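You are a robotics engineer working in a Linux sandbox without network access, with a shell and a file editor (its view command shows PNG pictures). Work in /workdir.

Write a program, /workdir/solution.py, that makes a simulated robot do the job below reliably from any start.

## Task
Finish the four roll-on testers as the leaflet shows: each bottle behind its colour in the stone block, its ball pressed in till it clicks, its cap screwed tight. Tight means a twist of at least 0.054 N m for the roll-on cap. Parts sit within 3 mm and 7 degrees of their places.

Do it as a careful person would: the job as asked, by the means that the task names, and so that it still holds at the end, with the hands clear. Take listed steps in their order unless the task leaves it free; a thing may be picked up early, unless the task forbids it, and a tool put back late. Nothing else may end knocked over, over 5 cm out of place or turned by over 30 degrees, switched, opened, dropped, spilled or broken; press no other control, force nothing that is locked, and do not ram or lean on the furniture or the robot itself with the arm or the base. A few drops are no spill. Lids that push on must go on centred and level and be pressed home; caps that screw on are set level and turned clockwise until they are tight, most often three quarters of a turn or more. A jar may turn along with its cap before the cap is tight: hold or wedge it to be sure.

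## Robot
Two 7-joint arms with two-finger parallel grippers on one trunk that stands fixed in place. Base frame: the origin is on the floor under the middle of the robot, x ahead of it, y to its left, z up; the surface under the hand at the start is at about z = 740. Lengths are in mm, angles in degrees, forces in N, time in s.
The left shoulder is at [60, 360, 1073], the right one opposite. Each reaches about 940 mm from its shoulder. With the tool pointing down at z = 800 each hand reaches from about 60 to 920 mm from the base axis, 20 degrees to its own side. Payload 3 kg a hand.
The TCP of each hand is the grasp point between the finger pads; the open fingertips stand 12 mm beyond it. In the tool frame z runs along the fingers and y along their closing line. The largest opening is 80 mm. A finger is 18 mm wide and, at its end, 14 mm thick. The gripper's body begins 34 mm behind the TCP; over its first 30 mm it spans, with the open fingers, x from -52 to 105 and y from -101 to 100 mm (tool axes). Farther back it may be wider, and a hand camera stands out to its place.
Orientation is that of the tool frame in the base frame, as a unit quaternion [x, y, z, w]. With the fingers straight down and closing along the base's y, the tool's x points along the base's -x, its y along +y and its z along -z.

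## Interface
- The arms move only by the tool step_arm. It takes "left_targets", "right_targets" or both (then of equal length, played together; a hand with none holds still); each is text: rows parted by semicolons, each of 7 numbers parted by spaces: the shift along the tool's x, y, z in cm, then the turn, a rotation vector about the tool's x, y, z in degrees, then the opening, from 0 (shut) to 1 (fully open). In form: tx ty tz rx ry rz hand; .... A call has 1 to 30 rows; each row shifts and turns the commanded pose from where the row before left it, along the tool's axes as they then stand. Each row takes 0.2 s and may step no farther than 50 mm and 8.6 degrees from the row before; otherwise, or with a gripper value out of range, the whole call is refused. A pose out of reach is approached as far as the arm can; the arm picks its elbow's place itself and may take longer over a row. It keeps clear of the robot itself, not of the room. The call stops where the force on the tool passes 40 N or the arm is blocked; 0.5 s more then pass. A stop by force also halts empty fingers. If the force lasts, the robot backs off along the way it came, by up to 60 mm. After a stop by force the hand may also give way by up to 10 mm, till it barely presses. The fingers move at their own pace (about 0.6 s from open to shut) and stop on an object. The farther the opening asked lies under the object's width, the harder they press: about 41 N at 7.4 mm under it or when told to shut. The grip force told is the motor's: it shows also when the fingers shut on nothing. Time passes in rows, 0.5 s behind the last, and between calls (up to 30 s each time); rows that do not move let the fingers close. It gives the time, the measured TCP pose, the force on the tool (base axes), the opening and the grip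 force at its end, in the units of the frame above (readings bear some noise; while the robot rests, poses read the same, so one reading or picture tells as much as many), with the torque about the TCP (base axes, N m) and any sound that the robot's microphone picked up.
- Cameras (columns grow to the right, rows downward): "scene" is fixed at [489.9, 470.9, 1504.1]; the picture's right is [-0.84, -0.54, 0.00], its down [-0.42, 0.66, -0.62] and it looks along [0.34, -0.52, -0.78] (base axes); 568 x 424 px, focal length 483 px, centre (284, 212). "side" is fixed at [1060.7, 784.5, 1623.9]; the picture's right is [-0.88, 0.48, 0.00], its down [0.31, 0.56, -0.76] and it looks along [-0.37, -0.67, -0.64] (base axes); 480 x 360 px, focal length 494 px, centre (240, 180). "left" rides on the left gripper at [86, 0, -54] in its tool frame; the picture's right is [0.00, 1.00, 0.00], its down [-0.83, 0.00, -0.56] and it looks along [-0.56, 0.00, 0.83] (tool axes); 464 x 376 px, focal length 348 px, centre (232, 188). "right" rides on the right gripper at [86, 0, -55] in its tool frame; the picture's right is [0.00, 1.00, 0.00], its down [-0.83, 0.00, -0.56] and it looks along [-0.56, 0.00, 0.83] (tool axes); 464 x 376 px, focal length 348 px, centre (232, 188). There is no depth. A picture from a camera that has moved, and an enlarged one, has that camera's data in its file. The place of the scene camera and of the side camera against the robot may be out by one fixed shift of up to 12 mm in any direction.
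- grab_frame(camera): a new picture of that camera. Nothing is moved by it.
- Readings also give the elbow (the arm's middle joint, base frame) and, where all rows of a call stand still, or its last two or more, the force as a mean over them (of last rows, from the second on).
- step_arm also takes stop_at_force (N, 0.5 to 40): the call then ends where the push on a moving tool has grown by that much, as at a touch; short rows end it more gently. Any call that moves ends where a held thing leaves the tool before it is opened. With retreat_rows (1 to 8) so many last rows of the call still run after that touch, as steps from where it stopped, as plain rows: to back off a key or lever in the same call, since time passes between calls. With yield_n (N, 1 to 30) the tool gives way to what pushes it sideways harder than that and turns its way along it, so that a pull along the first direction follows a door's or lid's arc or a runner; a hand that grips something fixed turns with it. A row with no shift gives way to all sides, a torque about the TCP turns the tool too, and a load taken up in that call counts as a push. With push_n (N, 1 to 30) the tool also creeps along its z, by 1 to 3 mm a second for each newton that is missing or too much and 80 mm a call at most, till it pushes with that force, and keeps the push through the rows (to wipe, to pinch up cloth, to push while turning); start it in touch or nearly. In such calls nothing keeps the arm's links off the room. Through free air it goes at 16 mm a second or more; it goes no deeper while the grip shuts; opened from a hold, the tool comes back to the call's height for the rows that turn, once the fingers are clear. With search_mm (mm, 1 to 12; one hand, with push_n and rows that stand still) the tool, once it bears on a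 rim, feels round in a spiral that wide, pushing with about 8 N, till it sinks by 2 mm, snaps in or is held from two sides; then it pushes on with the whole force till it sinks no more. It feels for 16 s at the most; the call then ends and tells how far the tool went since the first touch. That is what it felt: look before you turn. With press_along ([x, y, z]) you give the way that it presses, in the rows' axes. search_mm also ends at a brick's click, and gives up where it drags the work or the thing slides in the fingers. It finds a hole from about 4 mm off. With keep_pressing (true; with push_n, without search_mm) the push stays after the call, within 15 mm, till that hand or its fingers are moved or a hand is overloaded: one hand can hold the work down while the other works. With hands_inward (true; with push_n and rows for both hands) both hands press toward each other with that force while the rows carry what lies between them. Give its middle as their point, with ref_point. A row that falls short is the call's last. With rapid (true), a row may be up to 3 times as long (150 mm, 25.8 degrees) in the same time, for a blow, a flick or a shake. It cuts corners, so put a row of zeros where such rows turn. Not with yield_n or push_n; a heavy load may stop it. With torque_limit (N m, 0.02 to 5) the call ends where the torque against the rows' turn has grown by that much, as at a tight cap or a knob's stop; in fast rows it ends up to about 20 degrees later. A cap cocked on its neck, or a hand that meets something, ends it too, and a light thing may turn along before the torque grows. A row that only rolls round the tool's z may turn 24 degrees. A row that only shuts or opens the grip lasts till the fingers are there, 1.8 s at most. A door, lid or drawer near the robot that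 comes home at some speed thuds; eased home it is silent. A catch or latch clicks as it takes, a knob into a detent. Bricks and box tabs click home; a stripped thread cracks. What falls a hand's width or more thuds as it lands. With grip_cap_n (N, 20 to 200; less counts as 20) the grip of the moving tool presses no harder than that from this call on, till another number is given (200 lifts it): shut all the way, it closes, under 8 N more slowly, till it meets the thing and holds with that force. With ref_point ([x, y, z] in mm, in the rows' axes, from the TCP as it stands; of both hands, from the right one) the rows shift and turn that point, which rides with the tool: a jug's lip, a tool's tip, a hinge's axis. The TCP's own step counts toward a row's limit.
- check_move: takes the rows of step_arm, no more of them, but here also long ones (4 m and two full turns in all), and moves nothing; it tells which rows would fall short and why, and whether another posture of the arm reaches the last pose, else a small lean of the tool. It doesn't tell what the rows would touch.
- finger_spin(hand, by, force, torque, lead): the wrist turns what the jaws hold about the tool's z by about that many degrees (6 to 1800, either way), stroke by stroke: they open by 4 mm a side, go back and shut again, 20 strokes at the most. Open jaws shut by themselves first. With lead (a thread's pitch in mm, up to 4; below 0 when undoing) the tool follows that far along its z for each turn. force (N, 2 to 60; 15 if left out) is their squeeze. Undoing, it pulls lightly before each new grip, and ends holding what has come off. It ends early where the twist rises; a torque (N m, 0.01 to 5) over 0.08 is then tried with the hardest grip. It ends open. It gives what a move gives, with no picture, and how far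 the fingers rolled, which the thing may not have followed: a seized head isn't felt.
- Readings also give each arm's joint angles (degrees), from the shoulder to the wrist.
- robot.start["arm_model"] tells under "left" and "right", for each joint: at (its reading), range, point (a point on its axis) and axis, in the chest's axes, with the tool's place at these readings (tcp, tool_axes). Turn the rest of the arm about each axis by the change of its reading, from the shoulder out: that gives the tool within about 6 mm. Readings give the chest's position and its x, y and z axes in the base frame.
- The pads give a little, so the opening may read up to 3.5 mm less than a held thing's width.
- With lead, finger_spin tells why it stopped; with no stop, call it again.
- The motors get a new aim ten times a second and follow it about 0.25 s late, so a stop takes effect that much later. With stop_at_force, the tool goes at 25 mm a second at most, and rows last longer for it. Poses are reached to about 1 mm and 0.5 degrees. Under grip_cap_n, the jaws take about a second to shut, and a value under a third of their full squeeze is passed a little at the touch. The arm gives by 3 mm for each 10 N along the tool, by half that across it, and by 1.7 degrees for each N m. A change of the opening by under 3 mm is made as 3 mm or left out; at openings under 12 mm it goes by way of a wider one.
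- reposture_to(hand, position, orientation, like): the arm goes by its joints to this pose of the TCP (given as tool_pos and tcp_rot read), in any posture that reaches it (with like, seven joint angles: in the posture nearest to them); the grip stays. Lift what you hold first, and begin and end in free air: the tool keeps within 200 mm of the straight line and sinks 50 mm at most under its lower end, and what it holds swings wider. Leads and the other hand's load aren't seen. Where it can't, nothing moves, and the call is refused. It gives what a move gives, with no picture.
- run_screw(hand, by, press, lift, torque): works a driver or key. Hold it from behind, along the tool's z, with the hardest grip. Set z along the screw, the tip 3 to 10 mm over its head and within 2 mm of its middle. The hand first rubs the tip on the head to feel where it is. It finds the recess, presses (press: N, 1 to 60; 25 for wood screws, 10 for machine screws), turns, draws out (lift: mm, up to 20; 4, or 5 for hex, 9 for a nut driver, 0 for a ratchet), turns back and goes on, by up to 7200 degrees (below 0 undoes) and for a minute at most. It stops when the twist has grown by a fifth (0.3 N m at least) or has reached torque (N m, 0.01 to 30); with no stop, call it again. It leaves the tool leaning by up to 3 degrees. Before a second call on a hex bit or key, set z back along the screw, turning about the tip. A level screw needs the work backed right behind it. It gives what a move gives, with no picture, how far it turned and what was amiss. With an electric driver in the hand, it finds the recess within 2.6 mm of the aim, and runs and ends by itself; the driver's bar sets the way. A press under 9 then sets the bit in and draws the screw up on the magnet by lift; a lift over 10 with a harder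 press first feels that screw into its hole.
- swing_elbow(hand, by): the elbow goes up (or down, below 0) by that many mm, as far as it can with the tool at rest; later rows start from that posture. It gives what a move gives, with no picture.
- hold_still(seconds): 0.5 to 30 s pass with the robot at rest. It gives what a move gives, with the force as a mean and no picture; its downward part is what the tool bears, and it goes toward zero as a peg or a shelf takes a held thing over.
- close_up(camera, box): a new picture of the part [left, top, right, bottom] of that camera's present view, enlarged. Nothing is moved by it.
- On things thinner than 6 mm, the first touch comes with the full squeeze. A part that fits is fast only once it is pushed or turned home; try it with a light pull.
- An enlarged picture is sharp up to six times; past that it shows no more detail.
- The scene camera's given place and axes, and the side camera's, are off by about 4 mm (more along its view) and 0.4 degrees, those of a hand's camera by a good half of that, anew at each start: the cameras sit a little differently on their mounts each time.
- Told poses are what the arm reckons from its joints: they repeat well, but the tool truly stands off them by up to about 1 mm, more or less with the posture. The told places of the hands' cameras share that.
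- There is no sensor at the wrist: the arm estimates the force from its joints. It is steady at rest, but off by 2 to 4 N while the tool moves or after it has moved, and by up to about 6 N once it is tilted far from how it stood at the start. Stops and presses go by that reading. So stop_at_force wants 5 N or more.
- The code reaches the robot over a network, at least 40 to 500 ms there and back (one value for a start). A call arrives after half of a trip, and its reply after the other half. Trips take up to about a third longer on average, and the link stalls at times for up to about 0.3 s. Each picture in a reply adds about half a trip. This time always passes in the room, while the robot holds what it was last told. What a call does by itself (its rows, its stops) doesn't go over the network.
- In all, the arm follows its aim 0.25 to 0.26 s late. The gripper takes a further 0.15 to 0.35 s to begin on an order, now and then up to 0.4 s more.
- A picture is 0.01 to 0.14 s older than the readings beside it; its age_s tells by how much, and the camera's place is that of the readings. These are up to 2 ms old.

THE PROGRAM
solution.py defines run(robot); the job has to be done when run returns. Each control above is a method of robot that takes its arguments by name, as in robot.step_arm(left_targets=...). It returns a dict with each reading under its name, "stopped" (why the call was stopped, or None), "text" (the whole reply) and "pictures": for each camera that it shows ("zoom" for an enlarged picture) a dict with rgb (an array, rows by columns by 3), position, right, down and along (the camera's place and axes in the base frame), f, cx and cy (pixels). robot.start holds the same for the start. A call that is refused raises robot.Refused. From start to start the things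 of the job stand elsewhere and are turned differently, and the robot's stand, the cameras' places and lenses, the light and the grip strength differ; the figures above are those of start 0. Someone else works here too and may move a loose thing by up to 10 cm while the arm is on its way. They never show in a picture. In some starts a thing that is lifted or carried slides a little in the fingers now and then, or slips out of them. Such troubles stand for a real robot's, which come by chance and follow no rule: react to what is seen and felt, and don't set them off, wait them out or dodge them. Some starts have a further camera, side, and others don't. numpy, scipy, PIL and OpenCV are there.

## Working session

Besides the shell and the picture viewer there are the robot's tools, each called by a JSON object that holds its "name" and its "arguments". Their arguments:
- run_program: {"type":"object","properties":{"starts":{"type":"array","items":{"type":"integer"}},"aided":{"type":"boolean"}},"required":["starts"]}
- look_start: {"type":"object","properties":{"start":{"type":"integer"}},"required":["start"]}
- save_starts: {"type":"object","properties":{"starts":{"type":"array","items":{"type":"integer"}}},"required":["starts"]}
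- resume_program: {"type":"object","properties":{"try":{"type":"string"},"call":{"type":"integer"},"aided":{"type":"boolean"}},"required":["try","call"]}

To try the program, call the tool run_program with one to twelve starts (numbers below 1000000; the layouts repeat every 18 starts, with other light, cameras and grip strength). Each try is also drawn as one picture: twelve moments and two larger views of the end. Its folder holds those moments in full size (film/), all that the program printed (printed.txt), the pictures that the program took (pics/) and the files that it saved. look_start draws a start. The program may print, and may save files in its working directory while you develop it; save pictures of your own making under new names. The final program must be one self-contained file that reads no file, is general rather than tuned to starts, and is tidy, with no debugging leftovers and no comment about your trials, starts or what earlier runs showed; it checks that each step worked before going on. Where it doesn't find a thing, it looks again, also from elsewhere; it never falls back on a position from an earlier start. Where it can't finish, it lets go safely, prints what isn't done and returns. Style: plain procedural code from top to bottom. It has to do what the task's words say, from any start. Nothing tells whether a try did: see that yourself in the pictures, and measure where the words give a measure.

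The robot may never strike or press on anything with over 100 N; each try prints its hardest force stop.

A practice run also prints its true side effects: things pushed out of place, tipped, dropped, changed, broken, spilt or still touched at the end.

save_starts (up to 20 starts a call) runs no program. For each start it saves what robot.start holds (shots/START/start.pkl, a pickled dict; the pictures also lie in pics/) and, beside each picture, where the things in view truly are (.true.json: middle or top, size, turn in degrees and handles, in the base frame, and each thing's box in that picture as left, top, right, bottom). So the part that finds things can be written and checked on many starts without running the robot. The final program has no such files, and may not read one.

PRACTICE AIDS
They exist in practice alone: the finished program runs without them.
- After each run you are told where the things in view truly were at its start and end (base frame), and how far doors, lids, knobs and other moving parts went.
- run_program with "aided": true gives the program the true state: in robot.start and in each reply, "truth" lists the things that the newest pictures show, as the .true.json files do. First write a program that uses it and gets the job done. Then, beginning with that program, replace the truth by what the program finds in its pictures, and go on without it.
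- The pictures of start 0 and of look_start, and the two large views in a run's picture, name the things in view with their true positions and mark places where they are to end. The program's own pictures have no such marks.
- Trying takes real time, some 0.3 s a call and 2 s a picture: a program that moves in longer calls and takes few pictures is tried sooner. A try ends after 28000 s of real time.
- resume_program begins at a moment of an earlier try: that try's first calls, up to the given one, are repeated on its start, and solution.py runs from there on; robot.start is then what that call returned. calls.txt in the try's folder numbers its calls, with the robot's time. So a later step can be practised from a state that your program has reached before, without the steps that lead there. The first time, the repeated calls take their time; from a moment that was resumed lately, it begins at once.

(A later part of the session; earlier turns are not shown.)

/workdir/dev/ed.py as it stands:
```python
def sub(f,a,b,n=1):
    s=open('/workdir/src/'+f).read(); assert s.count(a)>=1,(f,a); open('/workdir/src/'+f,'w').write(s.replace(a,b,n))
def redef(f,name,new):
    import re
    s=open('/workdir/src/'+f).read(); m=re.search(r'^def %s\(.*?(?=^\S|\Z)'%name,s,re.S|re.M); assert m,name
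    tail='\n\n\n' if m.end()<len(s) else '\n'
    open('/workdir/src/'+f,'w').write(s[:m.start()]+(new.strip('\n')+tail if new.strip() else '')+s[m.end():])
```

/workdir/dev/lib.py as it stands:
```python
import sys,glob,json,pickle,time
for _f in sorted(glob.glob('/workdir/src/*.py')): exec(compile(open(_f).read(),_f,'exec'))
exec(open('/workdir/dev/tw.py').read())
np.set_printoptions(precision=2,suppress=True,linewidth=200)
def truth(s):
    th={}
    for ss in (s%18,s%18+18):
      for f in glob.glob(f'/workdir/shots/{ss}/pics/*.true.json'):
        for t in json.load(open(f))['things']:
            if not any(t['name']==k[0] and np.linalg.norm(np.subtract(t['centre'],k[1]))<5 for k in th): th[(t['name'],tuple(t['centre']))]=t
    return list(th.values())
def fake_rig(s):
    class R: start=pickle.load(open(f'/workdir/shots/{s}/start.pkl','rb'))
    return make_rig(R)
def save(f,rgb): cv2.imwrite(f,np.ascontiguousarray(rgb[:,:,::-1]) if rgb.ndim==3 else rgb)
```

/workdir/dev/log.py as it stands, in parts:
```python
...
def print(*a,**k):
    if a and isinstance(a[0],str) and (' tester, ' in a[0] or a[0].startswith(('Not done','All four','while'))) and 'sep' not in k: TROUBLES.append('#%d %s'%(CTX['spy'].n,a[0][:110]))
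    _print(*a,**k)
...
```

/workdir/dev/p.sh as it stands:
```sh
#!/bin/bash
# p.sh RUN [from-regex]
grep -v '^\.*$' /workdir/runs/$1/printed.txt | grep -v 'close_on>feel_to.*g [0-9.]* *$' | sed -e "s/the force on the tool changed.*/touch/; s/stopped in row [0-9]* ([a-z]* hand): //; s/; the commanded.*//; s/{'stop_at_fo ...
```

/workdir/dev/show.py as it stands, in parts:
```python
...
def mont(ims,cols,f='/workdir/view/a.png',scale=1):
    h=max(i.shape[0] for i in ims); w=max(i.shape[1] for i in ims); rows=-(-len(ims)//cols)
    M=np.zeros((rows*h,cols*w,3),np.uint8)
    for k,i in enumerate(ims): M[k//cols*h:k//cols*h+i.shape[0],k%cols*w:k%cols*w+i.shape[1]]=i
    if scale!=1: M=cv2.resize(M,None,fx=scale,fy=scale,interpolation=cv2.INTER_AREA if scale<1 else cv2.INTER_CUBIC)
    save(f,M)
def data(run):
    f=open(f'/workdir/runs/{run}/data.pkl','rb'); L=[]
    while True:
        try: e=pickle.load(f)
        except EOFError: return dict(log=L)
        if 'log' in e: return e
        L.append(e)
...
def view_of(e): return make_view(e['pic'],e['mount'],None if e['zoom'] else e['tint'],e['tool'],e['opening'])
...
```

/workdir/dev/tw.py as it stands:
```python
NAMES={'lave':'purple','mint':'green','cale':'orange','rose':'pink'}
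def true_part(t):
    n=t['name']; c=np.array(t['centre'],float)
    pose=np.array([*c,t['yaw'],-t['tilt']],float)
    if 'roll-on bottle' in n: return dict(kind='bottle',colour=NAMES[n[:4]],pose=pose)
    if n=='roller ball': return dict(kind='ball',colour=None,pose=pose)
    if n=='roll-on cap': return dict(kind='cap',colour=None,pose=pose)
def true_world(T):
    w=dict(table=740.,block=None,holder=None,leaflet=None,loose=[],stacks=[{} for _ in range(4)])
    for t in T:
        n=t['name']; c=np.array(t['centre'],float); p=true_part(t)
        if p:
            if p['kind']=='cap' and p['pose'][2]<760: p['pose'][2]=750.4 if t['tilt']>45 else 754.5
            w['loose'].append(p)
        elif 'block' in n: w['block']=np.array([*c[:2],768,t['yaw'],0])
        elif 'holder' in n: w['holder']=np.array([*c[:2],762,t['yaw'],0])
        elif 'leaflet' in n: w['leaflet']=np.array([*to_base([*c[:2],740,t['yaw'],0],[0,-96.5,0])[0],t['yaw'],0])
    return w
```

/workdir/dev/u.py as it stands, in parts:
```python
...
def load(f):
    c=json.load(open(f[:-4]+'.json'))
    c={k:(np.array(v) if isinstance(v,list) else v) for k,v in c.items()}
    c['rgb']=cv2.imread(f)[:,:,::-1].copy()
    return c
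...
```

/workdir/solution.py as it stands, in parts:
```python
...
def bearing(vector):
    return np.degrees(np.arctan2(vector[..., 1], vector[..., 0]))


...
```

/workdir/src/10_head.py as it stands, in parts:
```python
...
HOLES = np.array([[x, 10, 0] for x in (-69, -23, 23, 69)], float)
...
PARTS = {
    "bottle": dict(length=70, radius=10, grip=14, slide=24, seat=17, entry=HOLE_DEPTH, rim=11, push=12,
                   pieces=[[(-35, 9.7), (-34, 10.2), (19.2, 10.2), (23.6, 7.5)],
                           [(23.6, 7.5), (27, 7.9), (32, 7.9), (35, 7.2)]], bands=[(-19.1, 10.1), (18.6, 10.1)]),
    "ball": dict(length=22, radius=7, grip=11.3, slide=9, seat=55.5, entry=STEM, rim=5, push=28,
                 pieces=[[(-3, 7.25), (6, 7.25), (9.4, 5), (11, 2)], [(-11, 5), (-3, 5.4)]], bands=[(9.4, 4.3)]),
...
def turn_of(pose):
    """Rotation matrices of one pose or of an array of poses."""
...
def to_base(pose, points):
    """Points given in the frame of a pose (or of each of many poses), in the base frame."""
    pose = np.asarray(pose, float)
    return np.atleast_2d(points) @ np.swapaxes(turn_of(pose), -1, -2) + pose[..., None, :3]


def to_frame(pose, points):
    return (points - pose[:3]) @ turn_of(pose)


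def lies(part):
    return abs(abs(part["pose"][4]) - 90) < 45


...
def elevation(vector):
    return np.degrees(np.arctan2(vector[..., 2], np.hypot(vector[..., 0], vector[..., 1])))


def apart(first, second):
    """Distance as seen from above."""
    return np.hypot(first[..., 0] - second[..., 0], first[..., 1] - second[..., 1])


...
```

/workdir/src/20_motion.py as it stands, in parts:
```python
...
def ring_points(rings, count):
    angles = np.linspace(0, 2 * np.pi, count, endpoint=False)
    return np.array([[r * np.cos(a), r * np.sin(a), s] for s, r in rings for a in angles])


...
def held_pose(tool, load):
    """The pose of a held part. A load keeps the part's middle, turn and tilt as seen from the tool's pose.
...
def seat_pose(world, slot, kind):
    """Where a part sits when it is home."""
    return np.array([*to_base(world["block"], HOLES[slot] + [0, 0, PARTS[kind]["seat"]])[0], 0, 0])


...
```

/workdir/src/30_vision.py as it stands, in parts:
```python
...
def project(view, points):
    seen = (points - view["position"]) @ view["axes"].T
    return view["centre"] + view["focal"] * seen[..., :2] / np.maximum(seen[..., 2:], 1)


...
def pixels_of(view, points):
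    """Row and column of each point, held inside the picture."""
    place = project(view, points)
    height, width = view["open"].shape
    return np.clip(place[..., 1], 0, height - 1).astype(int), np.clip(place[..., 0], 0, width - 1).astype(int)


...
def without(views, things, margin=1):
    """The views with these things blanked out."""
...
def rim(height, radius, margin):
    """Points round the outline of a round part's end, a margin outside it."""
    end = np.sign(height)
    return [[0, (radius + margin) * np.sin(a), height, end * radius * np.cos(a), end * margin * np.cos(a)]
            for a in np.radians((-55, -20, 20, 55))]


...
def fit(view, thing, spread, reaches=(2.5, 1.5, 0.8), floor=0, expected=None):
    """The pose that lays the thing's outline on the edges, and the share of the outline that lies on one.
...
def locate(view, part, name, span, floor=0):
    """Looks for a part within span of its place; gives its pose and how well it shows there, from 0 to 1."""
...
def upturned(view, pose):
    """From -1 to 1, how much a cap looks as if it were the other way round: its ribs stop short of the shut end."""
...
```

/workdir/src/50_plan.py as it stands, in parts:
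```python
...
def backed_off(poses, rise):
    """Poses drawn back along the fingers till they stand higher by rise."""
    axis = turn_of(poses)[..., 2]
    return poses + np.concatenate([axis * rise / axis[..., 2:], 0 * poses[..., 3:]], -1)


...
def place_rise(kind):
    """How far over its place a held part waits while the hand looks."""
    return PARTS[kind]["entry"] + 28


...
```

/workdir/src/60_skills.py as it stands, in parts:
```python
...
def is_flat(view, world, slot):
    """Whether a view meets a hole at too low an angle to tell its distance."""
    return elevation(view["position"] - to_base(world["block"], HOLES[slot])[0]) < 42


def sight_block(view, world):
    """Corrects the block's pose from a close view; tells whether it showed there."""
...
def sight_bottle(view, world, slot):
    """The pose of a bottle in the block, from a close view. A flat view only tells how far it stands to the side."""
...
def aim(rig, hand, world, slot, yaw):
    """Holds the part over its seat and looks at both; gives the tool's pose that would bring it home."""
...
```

View /workdir/view/a.png

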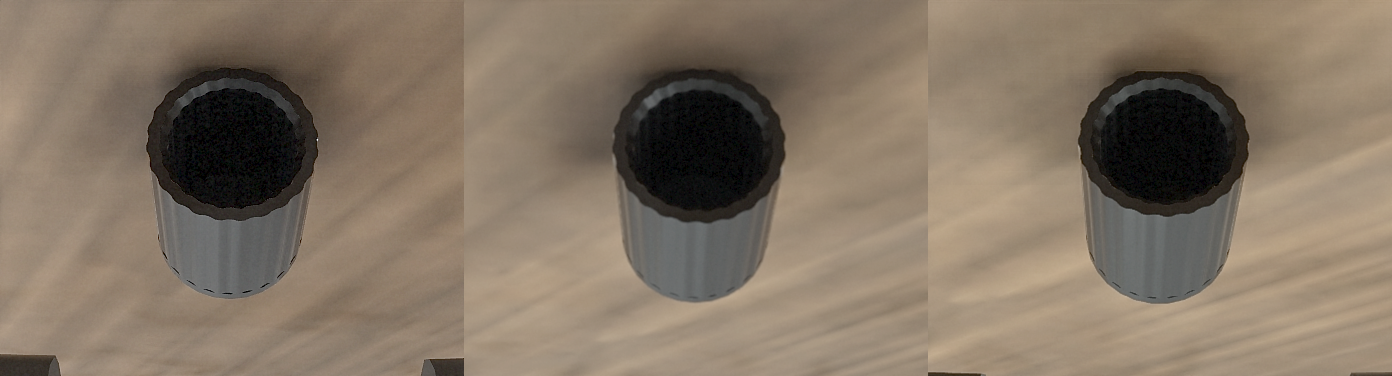

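```bash
cd /workdir/dev; cat > t_hollow.py <<'EOF'
from show import *
import os
def hollow(view,pose):
    toward=to_frame(pose,view['position']); end=np.sign(toward[2])
    def shade(radii):
        pts=to_base(pose,ring_points([(14.3*end,r) for r in radii],36))
        return np.log(view['rgb'][pixels_of(view,pts)].mean(1)+8).reshape(len(radii),36)
    inner,ring=shade((1,2,3,4,5)),shade((7.6,8.2,8.8))
    return abs(elevation(toward)), end, np.median(ring)-np.median(inner), np.mean(ring)-np.mean(inner), np.median(inner)
R=[]
for f in sorted(glob.glob('/workdir/runs/0[234]*/data.pkl')):
    run=f.split('/')[3]
    try: L=data(run)['log']
    except Exception as x: continue
    prev=None
    for e in L:
        if e.get('tag')!='examine' or 'world' not in e: continue
        try: v=view_of(e)
        except Exception as x: continue
        loose=e['world']['loose']
        if not loose: continue
        g=backed_off(e['tool'],-38)
        p=min(loose,key=lambda p:apart(p['pose'],g))
        if p['kind']!='cap': continue
        try:
            if not e['zoom']:
                pose,q=locate(v,p,'cap',9,739.5); prev=pose if q>0.4 else None
            elif prev is not None: pose,q=fit(v,dict(p,pose=prev),(1,1,.3,3*lies(p),0),(1,.6))[:2]
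            else: continue
        except Trouble: continue
        if q<0.4 and not e['zoom']: continue
        c=project(v,pose[:3]); h=int(22*v['focal']/np.linalg.norm(pose[:3]-v['position']))
        im=cv2.copyMakeBorder(v['rgb'].clip(0,255).astype(np.uint8),h,h,h,h,0)[int(c[1]):int(c[1])+2*h,int(c[0]):int(c[0])+2*h]
        im=(255*(cv2.resize(im,(96,96),interpolation=cv2.INTER_CUBIC)/255.)**0.6).astype(np.uint8)
        R.append(dict(run=run,n=e['n'],zoom=e['zoom'],lying=lies(p),h=hollow(v,pose),u=upturned(v,pose),im=im,pose=pose,q=q))
pickle.dump(R,open('/tmp/hollow.pkl','wb')); print(len(R))
EOF
time python3 t_hollow.py; python3 - <<'EOF'
import pickle,numpy as np
R=pickle.load(open('/tmp/hollow.pkl','rb'))
for z in (False,True):
  for ly in (False,True):
    S=[r for r in R if r['zoom']==z and r['lying']==ly]
    print('zoom',z,'lying',ly,len(S),'angles',np.histogram([r['h'][0] for r in S],[0,10,20,30,40,50,60,70,90])[0])
    S=[r for r in S if r['h'][0]>25]
    print('   hollow',np.sort([r['h'][3] for r in S]).round(2) if len(S)<70 else np.percentile([r['h'][3] for r in S],[0,1,5,25,50,75,90,95,97,99,100]).round(2))
EOF
```

```text
497
zoom False lying False 146 angles [  0   0   7   9 107  23   0   0]
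   hollow [-0.05 -0.04 -0.03 -0.02 -0.01 -0.    0.01  1.02  1.15  1.36  1.63]
zoom False lying True 201 angles [79 51 11 19 23 13  5  0]
   hollow [-0.86 -0.83 -0.73 -0.01  0.2   0.43  0.55  0.57  0.59  0.63  0.66]
zoom True lying False 66 angles [ 0  0  3  7 52  4  0  0]
   hollow [-0.04 -0.04 -0.03 -0.03 -0.02 -0.02 -0.02 -0.01 -0.01 -0.01 -0.01 -0.01
 -0.01 -0.01 -0.01 -0.01 -0.01 -0.01 -0.01 -0.01 -0.   -0.   -0.   -0.
 -0.   -0.    0.    0.    0.    0.    0.01  0.01  0.01  0.01  0.01  0.01
  0.01  0.01  0.01  0.01  0.01  0.01  0.01  0.01  0.01  0.01  0.01  0.02
  0.02  0.02  0.02  0.02  0.03  0.04  0.04  0.04  0.04  0.06  0.84  0.96
  1.15  1.18  1.2   1.24  1.35]
zoom True lying True 84 angles [25 24  5 10 15  4  1  0]
   hollow [-0.96 -0.95 -0.95 -0.93  0.04  0.07  0.07  0.09  0.1   0.11  0.11  0.12
  0.15  0.15  0.16  0.19  0.2   0.21  0.21  0.22  0.22  0.25  0.26  0.27
  0.27  0.28  0.32  0.45  0.45  0.58  0.6   0.6   0.66  0.78  0.88]
real	2m49.420s
user	2m44.850s
sys	0m2.883s
```

```bash
cd /workdir/dev; cat > t_h2.py <<'EOF'
from show import *
R=pickle.load(open('/tmp/hollow.pkl','rb'))
S=sorted([r for r in R if r['lying'] and r['h'][0]>20],key=lambda r:r['h'][3])
ims=[]
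for r in S:
    im=r['im'].copy(); cv2.putText(im,'%.2f %d%s'%(r['h'][3],r['h'][0],'z'*r['zoom']),(1,10),0,0.36,(255,255,0),1); cv2.putText(im,'%+.2f'%(r['u']*r['h'][1]),(1,92),0,0.4,(0,255,255),1); ims.append(im)
print(len(ims)); mont(ims,14)
EOF
python3 t_h2.py
```

```text
106
```

View /workdir/view/a.png

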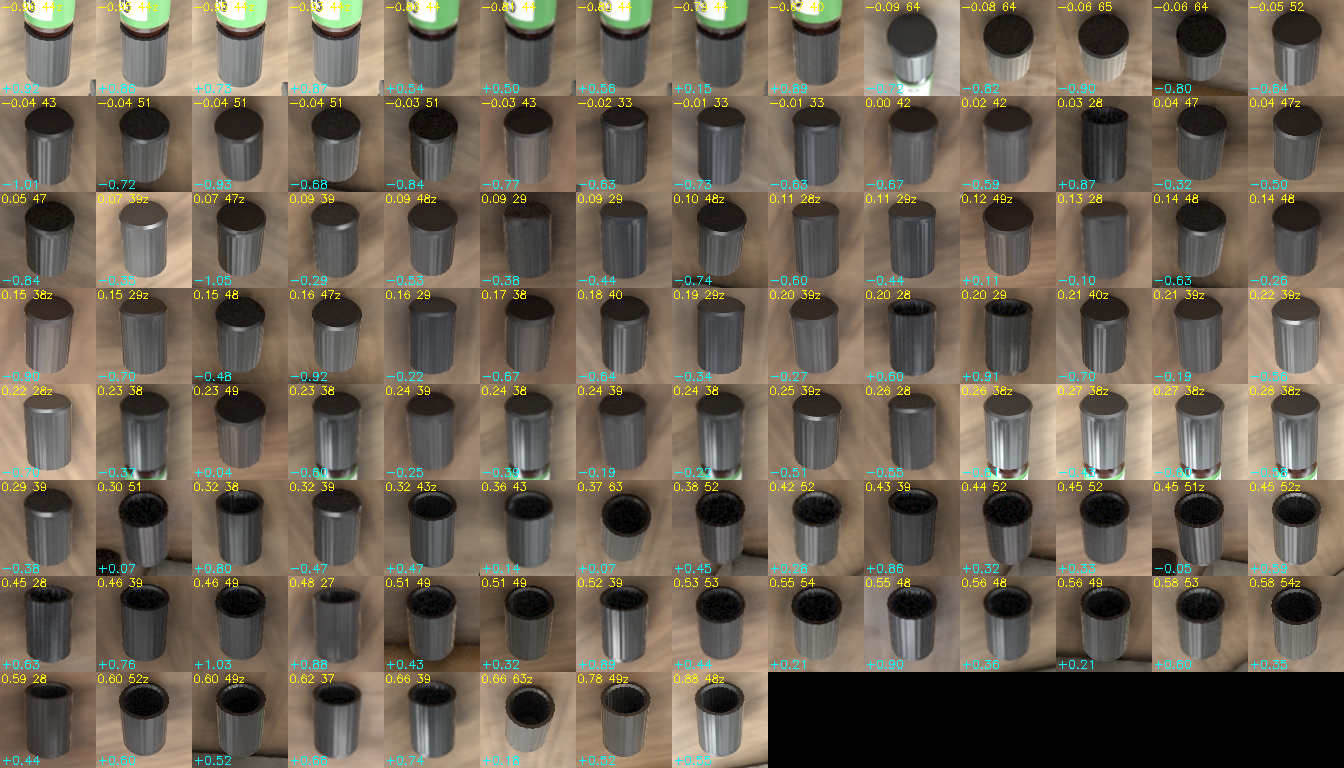

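```bash
cd /workdir/dev; python3 - <<'EOF'
import pickle,numpy as np
np.set_printoptions(linewidth=200,suppress=True)
R=pickle.load(open('/tmp/hollow.pkl','rb'))
S=[r for r in R if r['lying'] and r['h'][0]>20 and r['h'][3]>-0.5]
for r in S:
    u=r['u']*r['h'][1]; r['open']=u>0.2 or (r['h'][3]>0.29 and u>-0.1)
for z in (0,1):
  for o in (0,1):
    T=sorted([r for r in S if r['open']==o and r['zoom']==z],key=lambda r:r['h'][0])
    print('zoom',z,'open',o); print(' '.join('%d:%.2f/%+.1f'%(r['h'][0],r['h'][2],r['u']*r['h'][1]) for r in T))
T=[r for r in R if not r['lying']]
for z in (0,1):
    print('standing',z,'open',' '.join('%d:%.2f/%+.1f'%(r['h'][0],r['h'][2],r['u']*r['h'][1]) for r in T if r['h'][3]>0.3 and r['zoom']==z))
    print('   shut',np.percentile([r['h'][2] for r in T if r['h'][3]<0.3 and r['zoom']==z],[0,50,100]).round(2),np.percentile([r['u']*r['h'][1] for r in T if r['h'][3]<0.3 and r['zoom']==z],[0,50,90,95,99,100]).round(2))
T=[r for r in R if r['lying'] and r['h'][0]<=20]
for z in (0,1): print('side',z,np.sort([abs(r['u']) for r in T if r['zoom']==z])[:12].round(2))
EOF
```

```text
zoom 0 open 0
28:0.00/-0.1 28:0.01/-0.6 29:-0.01/-0.4 29:-0.03/-0.2 29:-0.02/-0.4 33:-0.03/-0.6 33:-0.01/-0.6 33:-0.01/-0.7 38:-0.00/-0.4 38:0.01/-0.6 38:0.00/-0.2 38:0.02/-0.4 38:-0.01/-0.7 39:0.00/-0.3 39:0.00/-0.2 39:-0.03/-0.3 39:-0.01/-0.5 39:-0.00/-0.4 40:-0.03/-0.6 42:-0.04/-0.6 42:-0.01/-0.7 43:-0.04/-0.8 43:-0.03/-1.0 47:-0.02/-0.8 47:-0.01/-0.3 48:-0.04/-0.5 48:-0.02/-0.3 48:-0.02/-0.6 49:-0.02/+0.0 51:-0.02/-0.7 51:-0.03/-0.7 51:-0.05/-0.8 51:-0.02/-0.9 52:-0.05/-0.6 64:-0.05/-0.7 64:-0.06/-0.8 64:-0.07/-0.8 65:-0.05/-0.9
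zoom 0 open 1
27:0.70/+0.9 28:0.53/+0.6 28:0.01/+0.9 28:0.66/+0.4 28:0.35/+0.6 29:0.27/+0.9 37:0.64/+0.7 38:0.32/+0.8 39:0.48/+0.9 39:0.57/+0.7 39:0.28/+0.8 39:0.26/+0.9 43:0.37/+0.1 48:0.51/+0.4 48:0.45/+0.9 49:0.44/+0.2 49:0.29/+1.0 49:0.34/+0.3 49:0.32/+0.4 51:0.23/+0.1 52:0.35/+0.3 52:0.24/+0.3 52:0.20/+0.5 52:0.36/+0.3 53:0.45/+0.4 53:0.44/+0.6 54:0.36/+0.2 63:0.29/+0.1
zoom 1 open 0
28:-0.00/-0.6 28:-0.02/-0.7 29:0.00/-0.7 29:0.00/-0.3 29:0.02/-0.4 38:0.02/-0.4 38:0.01/-0.6 38:0.01/-0.6 38:0.02/-0.6 38:-0.03/-0.9 39:-0.02/-0.2 39:-0.03/-0.3 39:-0.03/-0.6 39:-0.01/-0.5 39:-0.04/-0.3 40:-0.02/-0.7 47:-0.04/-1.1 47:-0.02/-0.5 47:-0.03/-0.9 48:-0.05/-0.5 48:-0.02/-0.7 49:-0.08/+0.1
zoom 1 open 1
43:0.17/+0.5 48:0.85/+0.6 49:0.49/+0.5 49:0.62/+0.5 51:0.33/-0.1 52:0.42/+0.6 52:0.44/+0.6 54:0.33/+0.4 63:0.54/+0.2
standing 0 open 43:1.29/-0.1 28:1.15/+0.6 27:1.37/+0.4 21:1.63/+0.1 43:1.04/+0.4 29:1.30/+0.6 35:1.49/+0.2 34:1.45/+0.4 42:1.31/-0.2 28:1.68/+0.9
   shut [-0.07 -0.01  0.04] [-1.15 -0.42 -0.09  0.01  0.2   0.36]
standing 1 open 43:1.08/+0.6 27:1.42/+0.6 21:1.69/+0.7 43:1.10/+0.9 35:1.42/+0.6 34:1.36/+0.5 43:1.41/+0.6 28:1.54/+0.9
   shut [-0.03  0.01  0.06] [-1.04 -0.75 -0.49 -0.45 -0.41 -0.39]
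side 0 [0.1  0.11 0.25 0.28 0.36 0.36 0.37 0.4  0.4  0.42 0.42 0.42]
side 1 [0.34 0.37 0.42 0.49 0.61 0.61 0.62 0.63 0.64 0.66 0.71 0.73]
```

```bash
cd /workdir; cp -r src src_045; cp solution.py dev/solution_045.txt; cd dev; python3 - <<'EOF'
from ed import *
redef('30_vision.py','upturned','''def upturned(view, pose):
    """Over 0 as far as a cap looks as if it were the other way round, below 0 as far as it does not.

    Its ribs stop short of the shut end, and the open end is darker inside than at its rim."""
    toward = to_frame(pose, view["position"])
    angles, near = np.radians(bearing(toward) + np.arange(-55, 55.1, 1)), np.sign(toward[2])

    def ribs(heights):
        points = np.stack(np.broadcast_arrays(10.3 * np.cos(angles), 10.3 * np.sin(angles), heights[:, None]), -1)
        spots = (project(view, to_base(pose, points)) - 0.5).astype(np.float32)
        shade = cv2.remap(view["rgb"], spots, None, cv2.INTER_LINEAR, borderMode=cv2.BORDER_REPLICATE).mean((0, 2))
        shade = np.log(shade + 20)[None]
        return (cv2.GaussianBlur(shade, (0, 0), 1.2) - cv2.GaussianBlur(shade, (0, 0), 6))[0]

    def near_end(radii):
        points = to_base(pose, ring_points([(14.3 * near, radius) for radius in radii], 36))
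        return np.median(np.log(view["rgb"][pixels_of(view, points)].mean(1) + 8))

    changes = []
    for end in (1, -1):
        within, outer = ribs(end * np.linspace(9, 11, 20)), ribs(end * np.linspace(12.4, 13.4, 12))
        changes.append(np.sum((outer - within) ** 2) / (np.sum(outer ** 2 + within ** 2) + 1e-3))
    hollow = np.clip(10 * (near_end((7.6, 8.2, 8.8)) - near_end((1, 2, 3, 4, 5))) - 1, -1, 1)
    return changes[1] - changes[0] + near * hollow * (abs(elevation(toward)) > 30)
''')
EOF
cd ..; python3 dev/build.py; python3 dev/lint.py; python3 dev/build.py dev/tw.py dev/log.py
```

```text
unused in find_parts spots
1792 lines
```

{"name": "run_program", "arguments": {"starts": [39,46,53], "aided": true}}

```text
start 39: the program ran to its end; ended at 1128 s after 594 calls; force stops 0; side effects: none; picture: runs/046_start39/film.png
truly, at the start (base frame, mm): stone tester block middle [572.0, 5.0, 754.0], turned 4.0 degrees; lavender roll-on bottle middle [638.0, 323.0, 775.0], turned -96.0 degrees; mint roll-on bottle middle [650.0, 110.0, 775.0], turned -90.0 degrees; calendula roll-on bottle middle [520.0, 137.0, 775.0], turned -43.0 degrees; rose roll-on bottle middle [657.0, 240.0, 775.0], turned 67.0 degrees; roller ball middle [683.0, -74.0, 765.0], turned -92.0 degrees; roll-on cap middle [619.0, -102.0, 754.0], turned -68.0 degrees; roller ball middle [682.0, -119.0, 765.0], turned -92.0 degrees; roll-on cap middle [577.0, -95.0, 754.0], turned -96.0 degrees; roller ball middle [681.0, -164.0, 765.0], turned -92.0 degrees; roll-on cap middle [495.0, -129.0, 754.0], turned -100.0 degrees; roller ball middle [679.0, -209.0, 765.0], turned -92.0 degrees; roll-on cap middle [540.0, -207.0, 750.0], turned -110.0 degrees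; roller ball holder middle [681.0, -141.0, 751.0], turned -92.0 degrees; roll-on tester leaflet middle [853.0, 77.0, 873.0], turned -96.0 degrees
truly, at the end (base frame, mm): stone tester block middle [572.0, 6.0, 754.0], turned 4.0 degrees; lavender roll-on bottle middle [502.0, 11.0, 785.0], turned 149.0 degrees; mint roll-on bottle middle [548.0, 14.0, 785.0], turned 145.0 degrees; calendula roll-on bottle middle [594.0, 18.0, 785.0], turned -156.0 degrees; rose roll-on bottle middle [640.0, 21.0, 785.0], turned -62.0 degrees; roller ball middle [502.0, 11.0, 823.0], turned 168.0 degrees; roll-on cap middle [548.0, 14.0, 824.0], turned -178.0 degrees; roller ball middle [548.0, 14.0, 823.0], turned 125.0 degrees; roll-on cap middle [502.0, 11.0, 824.0], turned 44.0 degrees; roller ball middle [594.0, 18.0, 823.0], turned 112.0 degrees; roll-on cap middle [594.0, 18.0, 824.0], turned 102.0 degrees; roll-on cap middle [640.0, 21.0, 824.0], turned -164.0 degrees; sage spray bottle middle [530.0, 561.0, 786.0], turned -90.0 degrees; nettle dropper bottle middle [596.0, 561.0, 791.0], turned -112.0 degrees; cayenne pill bottle middle [530.0, 627.0, 775.0], turned -101.0 degrees; ginger pill bottle middle [662.0, 561.0, 775.0], turned -79.0 degrees
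                                                                                                                                                                                                                                                                                                                                                                                                                                                                                                                                                                                                                                                                                                                                                                                                                                                                                                                                                                                                                                                                                                                                                                                                                                                                                                                                                                                                                                                                                                                                                                                                                                                                                                                                                                                                                                                                                                                                                                                                                                                                                                                                                                                                                                                                                                                                                                                                                                                                      
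#594 All four testers are finished.
balls [(823.0, 0), (823.0, 0), (823.0, 0), (823.0, 0)]
elbow (-424.0, 25) rss 192 cpu 66

start 46: the program ran to its end; ended at 1013 s after 583 calls; force stops 0; side effects: none; picture: runs/046_start46/film.png
truly, at the start (base frame, mm): stone tester block middle [538.0, 113.0, 754.0], turned -154.0 degrees; lavender roll-on bottle middle [669.0, 325.0, 775.0], turned -128.0 degrees; mint roll-on bottle middle [708.0, 135.0, 775.0], turned -112.0 degrees; calendula roll-on bottle middle [677.0, 94.0, 775.0], turned -85.0 degrees; rose roll-on bottle middle [566.0, 271.0, 775.0], turned -30.0 degrees; roller ball middle [699.0, -65.0, 765.0], turned -68.0 degrees; roll-on cap middle [603.0, 11.0, 754.0], turned -77.0 degrees; roller ball middle [716.0, -107.0, 765.0], turned -68.0 degrees; roll-on cap middle [626.0, -123.0, 754.0], turned -101.0 degrees; roller ball middle [733.0, -149.0, 765.0], turned -68.0 degrees; roll-on cap middle [462.0, -118.0, 754.0], turned -112.0 degrees; roller ball middle [750.0, -190.0, 765.0], turned -68.0 degrees; roll-on cap middle [642.0, -200.0, 750.0], turned -67.0 degrees; roller ball holder middle [725.0, -128.0, 751.0], turned -68.0 degrees; juniper spray bottle middle [728.0, 561.0, 786.0], turned -101.0 degrees
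truly, at the end (base frame, mm): stone tester block middle [536.0, 114.0, 754.0], turned -154.0 degrees; lavender roll-on bottle middle [602.0, 136.0, 785.0], turned 112.0 degrees; mint roll-on bottle middle [561.0, 116.0, 785.0], turned 127.0 degrees; calendula roll-on bottle middle [519.0, 95.0, 785.0], turned 165.0 degrees; rose roll-on bottle middle [478.0, 75.0, 785.0], turned -136.0 degrees; roller ball middle [602.0, 136.0, 823.0], turned -157.0 degrees; roll-on cap middle [602.0, 136.0, 824.0], turned -167.0 degrees; roller ball middle [561.0, 116.0, 823.0], turned 157.0 degrees; roll-on cap middle [561.0, 116.0, 824.0], turned 139.0 degrees; roller ball middle [519.0, 95.0, 823.0], turned 152.0 degrees; roll-on cap middle [519.0, 95.0, 824.0], turned 138.0 degrees; roller ball middle [478.0, 75.0, 823.0], turned -173.0 degrees; roll-on cap middle [478.0, 75.0, 824.0], turned 46.0 degrees
                                                                                                                                                                                                                                                                                                                                                                                                                                                                                                                                                                                                                                                                                                                                                                                                                                                                                                                                                                                                                                                                                                                                                                                                                                                                                                                                                                                                                                                                                                                                               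                                                                                                                                                                                                                                                                                                                                                                                                                                                                                                                                                                                                                                                                                                                                                                                                                                                                                                                       
#583 All four testers are finished.
balls [(823.0, 0), (823.0, 0), (823.0, 0), (823.0, 0)]
elbow (-411.9, 25) rss 192 cpu 61

start 53: the program ran to its end; ended at 1170 s after 596 calls; force stops 0; side effects: none; picture: runs/046_start53/film.png
truly, at the start (base frame, mm): stone tester block middle [606.0, -25.0, 754.0], turned -100.0 degrees; lavender roll-on bottle middle [548.0, 286.0, 775.0], turned 26.0 degrees; mint roll-on bottle middle [543.0, 147.0, 775.0], turned 23.0 degrees; calendula roll-on bottle middle [657.0, 142.0, 775.0], turned -67.0 degrees; rose roll-on bottle middle [700.0, 244.0, 775.0], turned -50.0 degrees; roller ball middle [707.0, -209.0, 765.0], turned -83.0 degrees; roll-on cap middle [474.0, -69.0, 750.0], turned 98.0 degrees; roller ball middle [712.0, -254.0, 765.0], turned -83.0 degrees; roll-on cap middle [505.0, -210.0, 750.0], turned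 -53.0 degrees; roller ball middle [717.0, -299.0, 765.0], turned -83.0 degrees; roll-on cap middle [457.0, -131.0, 754.0], turned -119.0 degrees; roller ball middle [722.0, -343.0, 765.0], turned -83.0 degrees; roll-on cap middle [592.0, -307.0, 754.0], turned -53.0 degrees; roller ball holder middle [714.0, -276.0, 751.0], turned -83.0 degrees; roll-on tester leaflet middle [892.0, 116.0, 873.0], turned -70.0 degrees; nettle dropper bottle middle [596.0, 511.0, 791.0], turned -112.0 degrees
truly, at the end (base frame, mm): stone tester block middle [606.0, -25.0, 754.0], turned -100.0 degrees; lavender roll-on bottle middle [628.0, 42.0, 785.0], turned -89.0 degrees; mint roll-on bottle middle [620.0, -4.0, 785.0], turned -127.0 degrees; calendula roll-on bottle middle [612.0, -50.0, 785.0], turned 169.0 degrees; rose roll-on bottle middle [603.0, -95.0, 785.0], turned 118.0 degrees; roller ball middle [628.0, 42.0, 823.0], turned 162.0 degrees; roll-on cap middle [612.0, -50.0, 824.0], turned 162.0 degrees; roller ball middle [620.0, -4.0, 823.0], turned 142.0 degrees; roll-on cap middle [603.0, -95.0, 824.0], turned 171.0 degrees; roll-on cap middle [628.0, 42.0, 824.0], turned 127.0 degrees; roll-on cap middle [620.0, -4.0, 824.0], turned 172.0 degrees; sage spray bottle middle [530.0, 511.0, 786.0], turned -90.0 degrees; nettle dropper bottle middle [596.0, 511.0, 791.0], turned -112.0 degrees; cayenne pill bottle middle [530.0, 577.0, 775.0], turned -101.0 degrees; hawthorn spray bottle middle [596.0, 577.0, 786.0], turned -68.0 degrees; ginger pill bottle middle [662.0, 511.0, 775.0], turned -79.0 degrees
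                                                                                                                                                                                                                                                                                                                                                                                                                                                                                                                                                                                                                                                                                                                                                                                                                                                                                                                                                                                                                                                                                                                                                                                                                                                                                                                                                                                                                                                                                                                                                                                                                                                                                                                                                                                                                                                                                                                                                                                                                                                                                                                                                                                                                                                                                                                                                                                                                                                                      
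#596 All four testers are finished.
balls [(823.0, 0), (823.0, 0), (823.0, 0), (823.0, 0)]
elbow (-424.1, 25) rss 192 cpu 57
```

```bash
cd /workdir; dev/p.sh 046_start39 'plan ball' 170 | head -48; cd dev; python3 - <<'EOF'
from show import *
for run in ('046_start46',):
    last=None
    for e in data(run)['log']:
        for t in e['truth'] or []:
            if 'block' in t['name']:
                c=(t['centre'][:2],t['yaw'])
                if c!=last: print(e['n'],e['tag'],c); last=c
EOF
```

```text
#155 plan ball right cost 28 [683.9 -73.3 776.3 -15. 0. ] [502.2 10.3 834.6 0. 0. ] [0] 
 #157 reposture right j3 -5 -> [-4.8, -35.2, 5.8, 149.3, 3.9, 65.5, -46.5] 
 locate ball [683.4 -73.2 765. -0. 0. ] moved [-0.5 0.1 -0. -0. ] q 0.92 err [ 0.4 0.8 -0. ] tilt 0
 held: true-believed in tool frame [0.3 0.4 0.6] tilt 1 believed 0
 block True [571.5 6. 768.1 3.8 0. ]
 locate purple in block [501.8 11. 785.1 0. 0. ] moved [-0.3 -0.5 -0. 0. ] q 0.66 err [-0.2 -0. 0.1] tilt 0
 release [501.8 11. 834.6 0. -0. ]
 #169 261s put_in>lower>feel_to r sf6 [501.4, 11.4, 835.5] F [-0.5, -0.3, -0.1] g 13.3 touch
 #170 263s put_in>press r p28 [503.8, 12.9, 832.2] F [-2.8, -3.2, 27.5] g 13.3 snap
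 block True [571.6 6.2 768.2 3.8 0. ]
 locate purple in block [501.9 11.1 785.2 -0. 0. ] moved [-0.2 -0.5 -0. -0. ] q 0.75 err [-0.1 0.1 0.2] tilt 0
 sits_home ball 0 True
#176 plan ball right cost 24 [ 682.9 -118.5 776.3 45. 0. ] [548. 14.6 835. 30. 0. ] [0] 
 #178 reposture right j3 23 -> [34.1, 17.5, 6.1, 121.0, -3.0, 42.0, 42.1] 
 locate ball [ 682. -118.2 765. -0. 0. ] moved [-0.9 0.3 -0. -0. ] q 0.90 err [-0. 0.8 -0. ] tilt 0
 held: true-believed in tool frame [ 0. -1.2 0.2] tilt 0 believed 0
 block True [571.8 6.5 768.1 3.8 0. ]
 locate green in block [546.8 14.3 785. -0. -0. ] moved [-1.5 -0.7 -0. -0. ] q 0.64 err [-1.2 0.3 0. ] tilt 0
 release [546.8 14.3 835. 30. -0. ]
 #189 294s put_in>lower>feel_to r sf6 [547.3, 14.3, 835.2] F [-0.6, 0.6, 0.2] g 12.9 touch
 #190 296s put_in>press r p28 [550.4, 16.4, 831.9] F [-2.5, -3.5, 27.3] g 12.9 snap
 block True [571.9 6.4 768. 3.8 0. ]
 locate green in block [546.2 13.8 785. -0. 0. ] moved [-2.1 -1.1 -0. -0. ] q 0.69 err [-1.8 -0.2 -0. ] tilt 0
 sits_home ball 1 True
#196 plan ball right cost 24 [ 681.5 -163.2 776.3 60. 0. ] [594.2 17.9 834.8 30. 0. ] [0] 
 locate ball [ 680.7 -163.3 765. -0. -0. ] moved [-0.8 -0.1 -0. -0. ] q 0.91 err [-0.3 0.7 -0. ] tilt 0
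 held: true-believed in tool frame [ 0.2 -0.5 0.7] tilt 0 believed -0
 block True [571.9 6.2 768. 3.8 0. ]
 locate orange in block [592. 16.5 785. -0. 0. ] moved [-2.2 -1.2 -0. -0. ] q 0.59 err [-2. -0.5 0. ] tilt 0
 release [592. 16.5 834.8 30. 0. ]
 #209 326s put_in>lower>feel_to r sf6 [592.5, 17.0, 834.7] F [0.2, 0.6, 1.0] g 13.3 touch
 #210 328s put_in>press r p28 [595.1, 18.8, 831.8] F [-0.8, -2.4, 25.4] g 13.3 snap
 block True [571.8 6.4 768.1 3.8 0. ]
 locate orange in block [593.8 17.7 785.1 0. -0. ] moved [-0.3 -0.3 0. 0. ] q 0.76 err [-0.2 0.7 0.1] tilt 0
 sits_home ball 2 True
#216 plan ball right cost 23 [ 680.3 -208.8 776.3 15. 0. ] [640. 21. 834.9 30. 0. ] [0] 
 locate ball [ 679.2 -208. 765. 0. -0. ] moved [-1.1 0.8 -0. 0. ] q 0.94 err [ 0.2 1. -0. ] tilt 0
 held: true-believed in tool frame [ 1.1 -0.1 0.7] tilt 0 believed -0
 block True [571.6 6.6 768. 3.8 0. ]
 locate pink in block [638.8 19.9 785. -0. 0. ] moved [-0.9 -1.2 -0. -0. ] q 0.59 err [-1.2 -0.1 0. ] tilt 0
 release [638.8 19.9 834.9 30. 0. ]
 #227 355s put_in>lower>feel_to r sf6 [639.8, 20.6, 835.2] F [-0.3, -0.2, 0.3] g 13.3 touch
 #228 357s put_in>press r p28 [642.2, 22.9, 832.0] F [-1.8, -2.8, 25.7] g 13.3 snap
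 block True [571.7 6.4 768. 3.8 0. ]
 locate pink in block [639.3 20.4 785. -0. -0. ] moved [-0.6 -0.6 -0. -0. ] q 0.77 err [0.3 0.4 0. ] tilt 0
 sits_home ball 3 True
#234 plan cap right cost 8 [577.1 -95.8 765. 135. 8. ] [502.2 11.9 834.5 30. 8. ] [8] 
 locate cap [576.8 -95.1 754.5 0. 0. ] moved [-0.3 0.7 0. 0. ] q 0.75 err [-0.2 -0.1 0.5] tilt 0
4 views_from ([538.0, 113.0], -154.0)
111 sits_home ([536.0, 114.0], -154.0)
```

```bash
cd /workdir; dev/p.sh 046_start46 'SURVEY' 190 | head -36; cd dev; cat > t_aim.py <<'EOF'
from show import *
R=[]
for f in sorted(glob.glob('/workdir/runs/0[34]*/data.pkl')):
    run=f.split('/')[3]
    if int(run[:3])<35: continue
    for e in data(run)['log']:
        if e.get('tag')!='aim' or not e['truth'] or e['load'] is None: continue
        ld=e['load']; w=e['world']; w['done']=w.get('done',set()); hp=held_pose(e['tool'],ld)
        slot=int(np.argmin(apart(to_base(w['block'],HOLES),backed_off(np.append(hp[:3],e['tool'][3:]),-place_rise(ld['kind'])))))
        T=[(true_part(t),t) for t in e['truth']]
        held=[p for p,t in T if p and p['kind']==ld['kind'] and np.linalg.norm(p['pose'][:3]-hp[:3])<12]
        bot=[p for p,t in T if p and p['kind']=='bottle' and apart(p['pose'],seat_pose(w,slot,'bottle'))<8 and p['pose'][2]<790]
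        blk=[t for p,t in T if 'block' in t['name']]
        if not held or not blk or (ld['kind']!='bottle' and not bot): continue
        v=without([view_of(e)],[dict(kind=ld['kind'],pose=hp)],3)[0]
        flat=is_flat(v,w,slot)
        try:
            if ld['kind']=='bottle': flat or sight_block(v,w); b=seat_pose(w,slot,'bottle'); true=to_base([*blk[0]['centre'][:2],768,blk[0]['yaw'],0],HOLES[slot])[0]
            else: b=sight_bottle(v,w,slot); true=bot[0]['pose'][:3]
        except Trouble: continue
        s=seat_pose(w,slot,'bottle'); rot=turn_of([0,0,0,e['tool'][3],0])
        R.append(dict(run=run,n=e['n'],kind=ld['kind'],flat=flat,tilt=e['tool'][4],b=(b[:3]-true)@rot,s=(s[:3]-true)@rot,h=(held[0]['pose'][:3]-hp[:3])@rot))
pickle.dump(R,open('/tmp/aim.pkl','wb'))
EOF
time python3 t_aim.py; cat > t_aim2.py <<'EOF'
from lib import *
R=pickle.load(open('/tmp/aim.pkl','rb'))
for kind in PARTS:
  for flat in (False,True):
    S=[r for r in R if r['kind']==kind and r['flat']==flat]
    if not S: continue
    b,s,h=[np.array([r[k][:2] for r in S]) for k in 'bsh']
    print(kind,'flat',flat,len(S),'held mean',h.mean(0),'sd',h.std(0))
    for name,e in (('bottle',b),('block',s),('half',(b+s)/2)):
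        t=e+h; print('    %-7s'%name,'abs mean',e.mean(0),'sd',e.std(0),'| rel mean',t.mean(0),'sd',t.std(0),'norm pct',np.percentile(np.linalg.norm(t,axis=1),[50,90,97,100]))
EOF
python3 t_aim2.py
```

```text
#71 SURVEY table 740.2 block [ 536.6 111.9 768.2 -154. 0. ] holder [ 721.4 -127. 762.2 -67. 0. ] leaflet [845.2 -23.8 740.2 -84.8 0. ] missing 0 [{}, {}, {}, {}] 
 ball[698 -65 765 0 0]0.89 ball[ 715 -107 765 0 0]0.85 ball[ 732 -148 765 0 0]0.81 ball[ 750 -188 765 0 0]0.91 purple[668 324 775 0 0]0.77 green[706 134 775 0 0]0.53 orange[675 95 775 0 0]0.
#72 plan purple left cost 0 [667.8 323.9 789.2 -15. 0. ] [603. 133.2 799.2 -15. 0. ] [0] 
 locate purple [667.7 323.9 775.2 0. 0. ] moved [-0.1 0.1 -0. 0. ] q 0.77 err [-1.3 -1.1 0.2] tilt 0
 #80 reposture left j3 -21 -> [-0.6, 22.9, 4.2, 114.1, -2.7, 43.3, -9.8] 
 held: true-believed in tool frame [ 0.3 -0.1 -0. ] tilt 0 believed 0
 block True [ 536.6 112. 767.8 -154.4 -0. ]
 release [603.1 132.9 798.8 -15. -0. ]
 #84 99s put_in>lower>feel_to l sf6 [603.5, 133.3, 798.8] F [-0.3, -0.7, 1.5] g 19.4 touch
 #85 101s put_in>press l p12 [603.7, 133.3, 798.7] F [-4.0, 1.1, 11.9] g 19.4 
 block True [ 536.7 112. 767.9 -154.4 -0. ]
 locate purple in block [602.9 132.9 784.9 0. 0. ] moved [-0.3 0. -0. 0. ] q 0.83 err [-1.1 -1.1 -0.1] tilt 0
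 sits_home bottle 0 True
#91 plan green left cost 4 [705.8 134.3 789.2 45. 0. ] [561.7 113. 798.9 30. 0. ] [0] 
 locate green [706.6 133.5 775.2 0. 0. ] moved [ 0.8 -0.8 -0. 0. ] q 0.79 err [-1.4 -1.5 0.2] tilt 0
 held: true-believed in tool frame [ 1.6 -0.2 -0.2] tilt 0 believed -0
 block True [ 536.5 111.7 768.2 -154.2 -0. ]
 release [561.6 112.7 799.2 30. -0. ]
 #103 128s put_in>lower>feel_to l sf6 [561.8, 112.6, 815.5] F [-1.4, 0.4, 0.5] g 19.4 touch
 #104 129s put_in>lower>feel_to l sf6 [561.7, 112.6, 815.1] F [-1.0, 0.2, -0.2] g 19.4 touch
 #105 146s put_in>press l {'push_n': 9, 'search_mm': 3} [557.0, 113.5, 798.7] F [1.4, 1.4, 6.5] g 19.4 
 #106 148s put_in>press l p12 [557.1, 113.4, 798.6] F [-0.2, 1.5, 13.0] g 19.4 
 block True [ 535.1 112.6 768.3 -153.7 -0. ]
 locate green in block [560.2 114.4 785.3 -0. -0. ] moved [ 0.1 0.5 -0. -0. ] q 0.77 err [-0.8 -0.6 0.3] tilt 0
 sits_home bottle 1 True
#112 plan orange left cost 3 [675.1 94.6 789.2 15. 0. ] [518.9 93.5 799.3 15. 0. ] [0] 
 locate orange [676.4 93.3 775.2 -0. 0. ] moved [ 1.3 -1.3 -0. -0. ] q 0.75 err [-0.6 -0.7 0.2] tilt 0
 held: true-believed in tool frame [ 1.7 -0.3 0.4] tilt 1 believed -0
 block True [ 535. 112.9 768.2 -153.9 -0. ]
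 release [518.7 93.8 799.2 15. -0. ]
 #123 174s put_in>lower>feel_to l sf6 [518.8, 93.8, 799.2] F [-0.8, -1.3, 1.2] g 19.2 touch
 #124 176s put_in>press l p12 [519.2, 93.5, 798.9] F [-3.4, 0.2, 10.4] g 19.2 
 block True [ 534.9 112.8 768.1 -153.9 -0. ]
 locate orange in block [519.1 93.8 785.1 0. 0. ] moved [ 0.4 0.2 -0. 0. ] q 0.76 err [-0.9 -1.2 0.1] tilt 0
 sits_home bottle 2 True
#130 plan pink left cost 2 [565.4 270.6 789.2 15. 0. ] [477.4 73.4 799.1 15. 0. ] [0] Traceback (most recent call last):
  File "/workdir/dev/t_aim.py", line 8, in <module>
    ld=e['load']; w=e['world']; w['done']=w.get('done',set()); hp=held_pose(e['tool'],ld)
                                                                  ~~~~~~~~~^^^^^^^^^^^^^^
  File "/workdir/src/20_motion.py", line 308, in held_pose
    return np.concatenate([middle, tool[..., 3:] * [1, not load["turn"]] + [load["turn"], load["tilt"]]], -1)
                                                           ~~~~^^^^^^^^
KeyError: 'turn'

real	0m0.562s
user	0m0.688s
sys	0m0.052s
Traceback (most recent call last):
  File "/workdir/dev/t_aim2.py", line 2, in <module>
    R=pickle.load(open('/tmp/aim.pkl','rb'))
                  ~~~~^^^^^^^^^^^^^^^^^^^^^
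FileNotFoundError: [Errno 2] No such file or directory: '/tmp/aim.pkl'
```

```bash
cd /workdir/dev; sed -i "s/ld=e\['load'\]; w=/ld=dict(dict(turn=0),**e['load']); w=/" t_aim.py; time python3 t_aim.py; python3 t_aim2.py
```

```text
bottle flat False 148 held mean [-0.34  0.02] sd [1.1  0.49]
    bottle  abs mean [-0.07 -0.16] sd [0.95 0.87] | rel mean [-0.41 -0.14] sd [0.96 0.89] norm pct [1.15 1.92 2.66 4.75]
    block   abs mean [-0.07 -0.16] sd [0.95 0.87] | rel mean [-0.41 -0.14] sd [0.96 0.89] norm pct [1.15 1.92 2.66 4.75]
    half    abs mean [-0.07 -0.16] sd [0.95 0.87] | rel mean [-0.41 -0.14] sd [0.96 0.89] norm pct [1.15 1.92 2.66 4.75]
bottle flat True 6 held mean [0.36 0.27] sd [0.49 0.48]
    bottle  abs mean [ 0.13 -0.2 ] sd [0.7  0.58] | rel mean [0.5  0.07] sd [1.04 0.49] norm pct [1.   1.71 2.13 2.31]
    block   abs mean [ 0.13 -0.2 ] sd [0.7  0.58] | rel mean [0.5  0.07] sd [1.04 0.49] norm pct [1.   1.71 2.13 2.31]
    half    abs mean [ 0.13 -0.2 ] sd [0.7  0.58] | rel mean [0.5  0.07] sd [1.04 0.49] norm pct [1.   1.71 2.13 2.31]
ball flat False 124 held mean [-0.36 -0.13] sd [1.02 0.41]
    bottle  abs mean [0.05 0.1 ] sd [0.86 0.5 ] | rel mean [-0.31 -0.03] sd [0.97 0.59] norm pct [0.79 1.68 2.17 6.29]
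    block   abs mean [ 0.25 -0.01] sd [0.82 0.75] | rel mean [-0.11 -0.14] sd [0.97 0.81] norm pct [0.94 1.83 2.04 5.78]
    half    abs mean [0.15 0.05] sd [0.76 0.59] | rel mean [-0.21 -0.08] sd [0.9  0.66] norm pct [0.79 1.56 1.85 6.04]
ball flat True 31 held mean [-0.46  0.01] sd [0.92 0.35]
    bottle  abs mean [-0.2   0.01] sd [0.96 0.7 ] | rel mean [-0.67  0.02] sd [1.29 0.55] norm pct [0.86 2.75 3.36 3.9 ]
    block   abs mean [-0.2  -0.17] sd [0.96 0.82] | rel mean [-0.67 -0.16] sd [1.29 0.78] norm pct [1.05 2.74 3.44 3.73]
    half    abs mean [-0.2  -0.08] sd [0.96 0.64] | rel mean [-0.67 -0.07] sd [1.29 0.53] norm pct [0.93 2.74 3.37 3.8 ]
cap flat False 95 held mean [ 0.26 -0.06] sd [0.88 0.37]
    bottle  abs mean [0.11 0.04] sd [0.9  0.66] | rel mean [ 0.37 -0.02] sd [0.93 0.67] norm pct [0.96 1.81 2.16 2.75]
    block   abs mean [0.39 0.17] sd [0.83 0.86] | rel mean [0.65 0.1 ] sd [0.95 0.86] norm pct [1.18 2.16 2.67 3.33]
    half    abs mean [0.25 0.1 ] sd [0.79 0.72] | rel mean [0.51 0.04] sd [0.87 0.73] norm pct [1.03 1.94 2.3  3.04]
cap flat True 49 held mean [-0.41 -0.01] sd [0.9  0.48]
    bottle  abs mean [ 0.31 -0.04] sd [0.9  0.74] | rel mean [-0.11 -0.06] sd [1.1  0.72] norm pct [1.24 1.84 2.18 2.23]
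    block   abs mean [ 0.31 -0.24] sd [0.9 0.8] | rel mean [-0.1  -0.26] sd [1.1  0.86] norm pct [1.26 1.97 2.19 3.38]
    half    abs mean [ 0.31 -0.14] sd [0.9  0.61] | rel mean [-0.11 -0.16] sd [1.1  0.63] norm pct [1.18 1.79 2.16 2.23]
real	1m10.535s
user	1m7.883s
sys	0m2.330s
```

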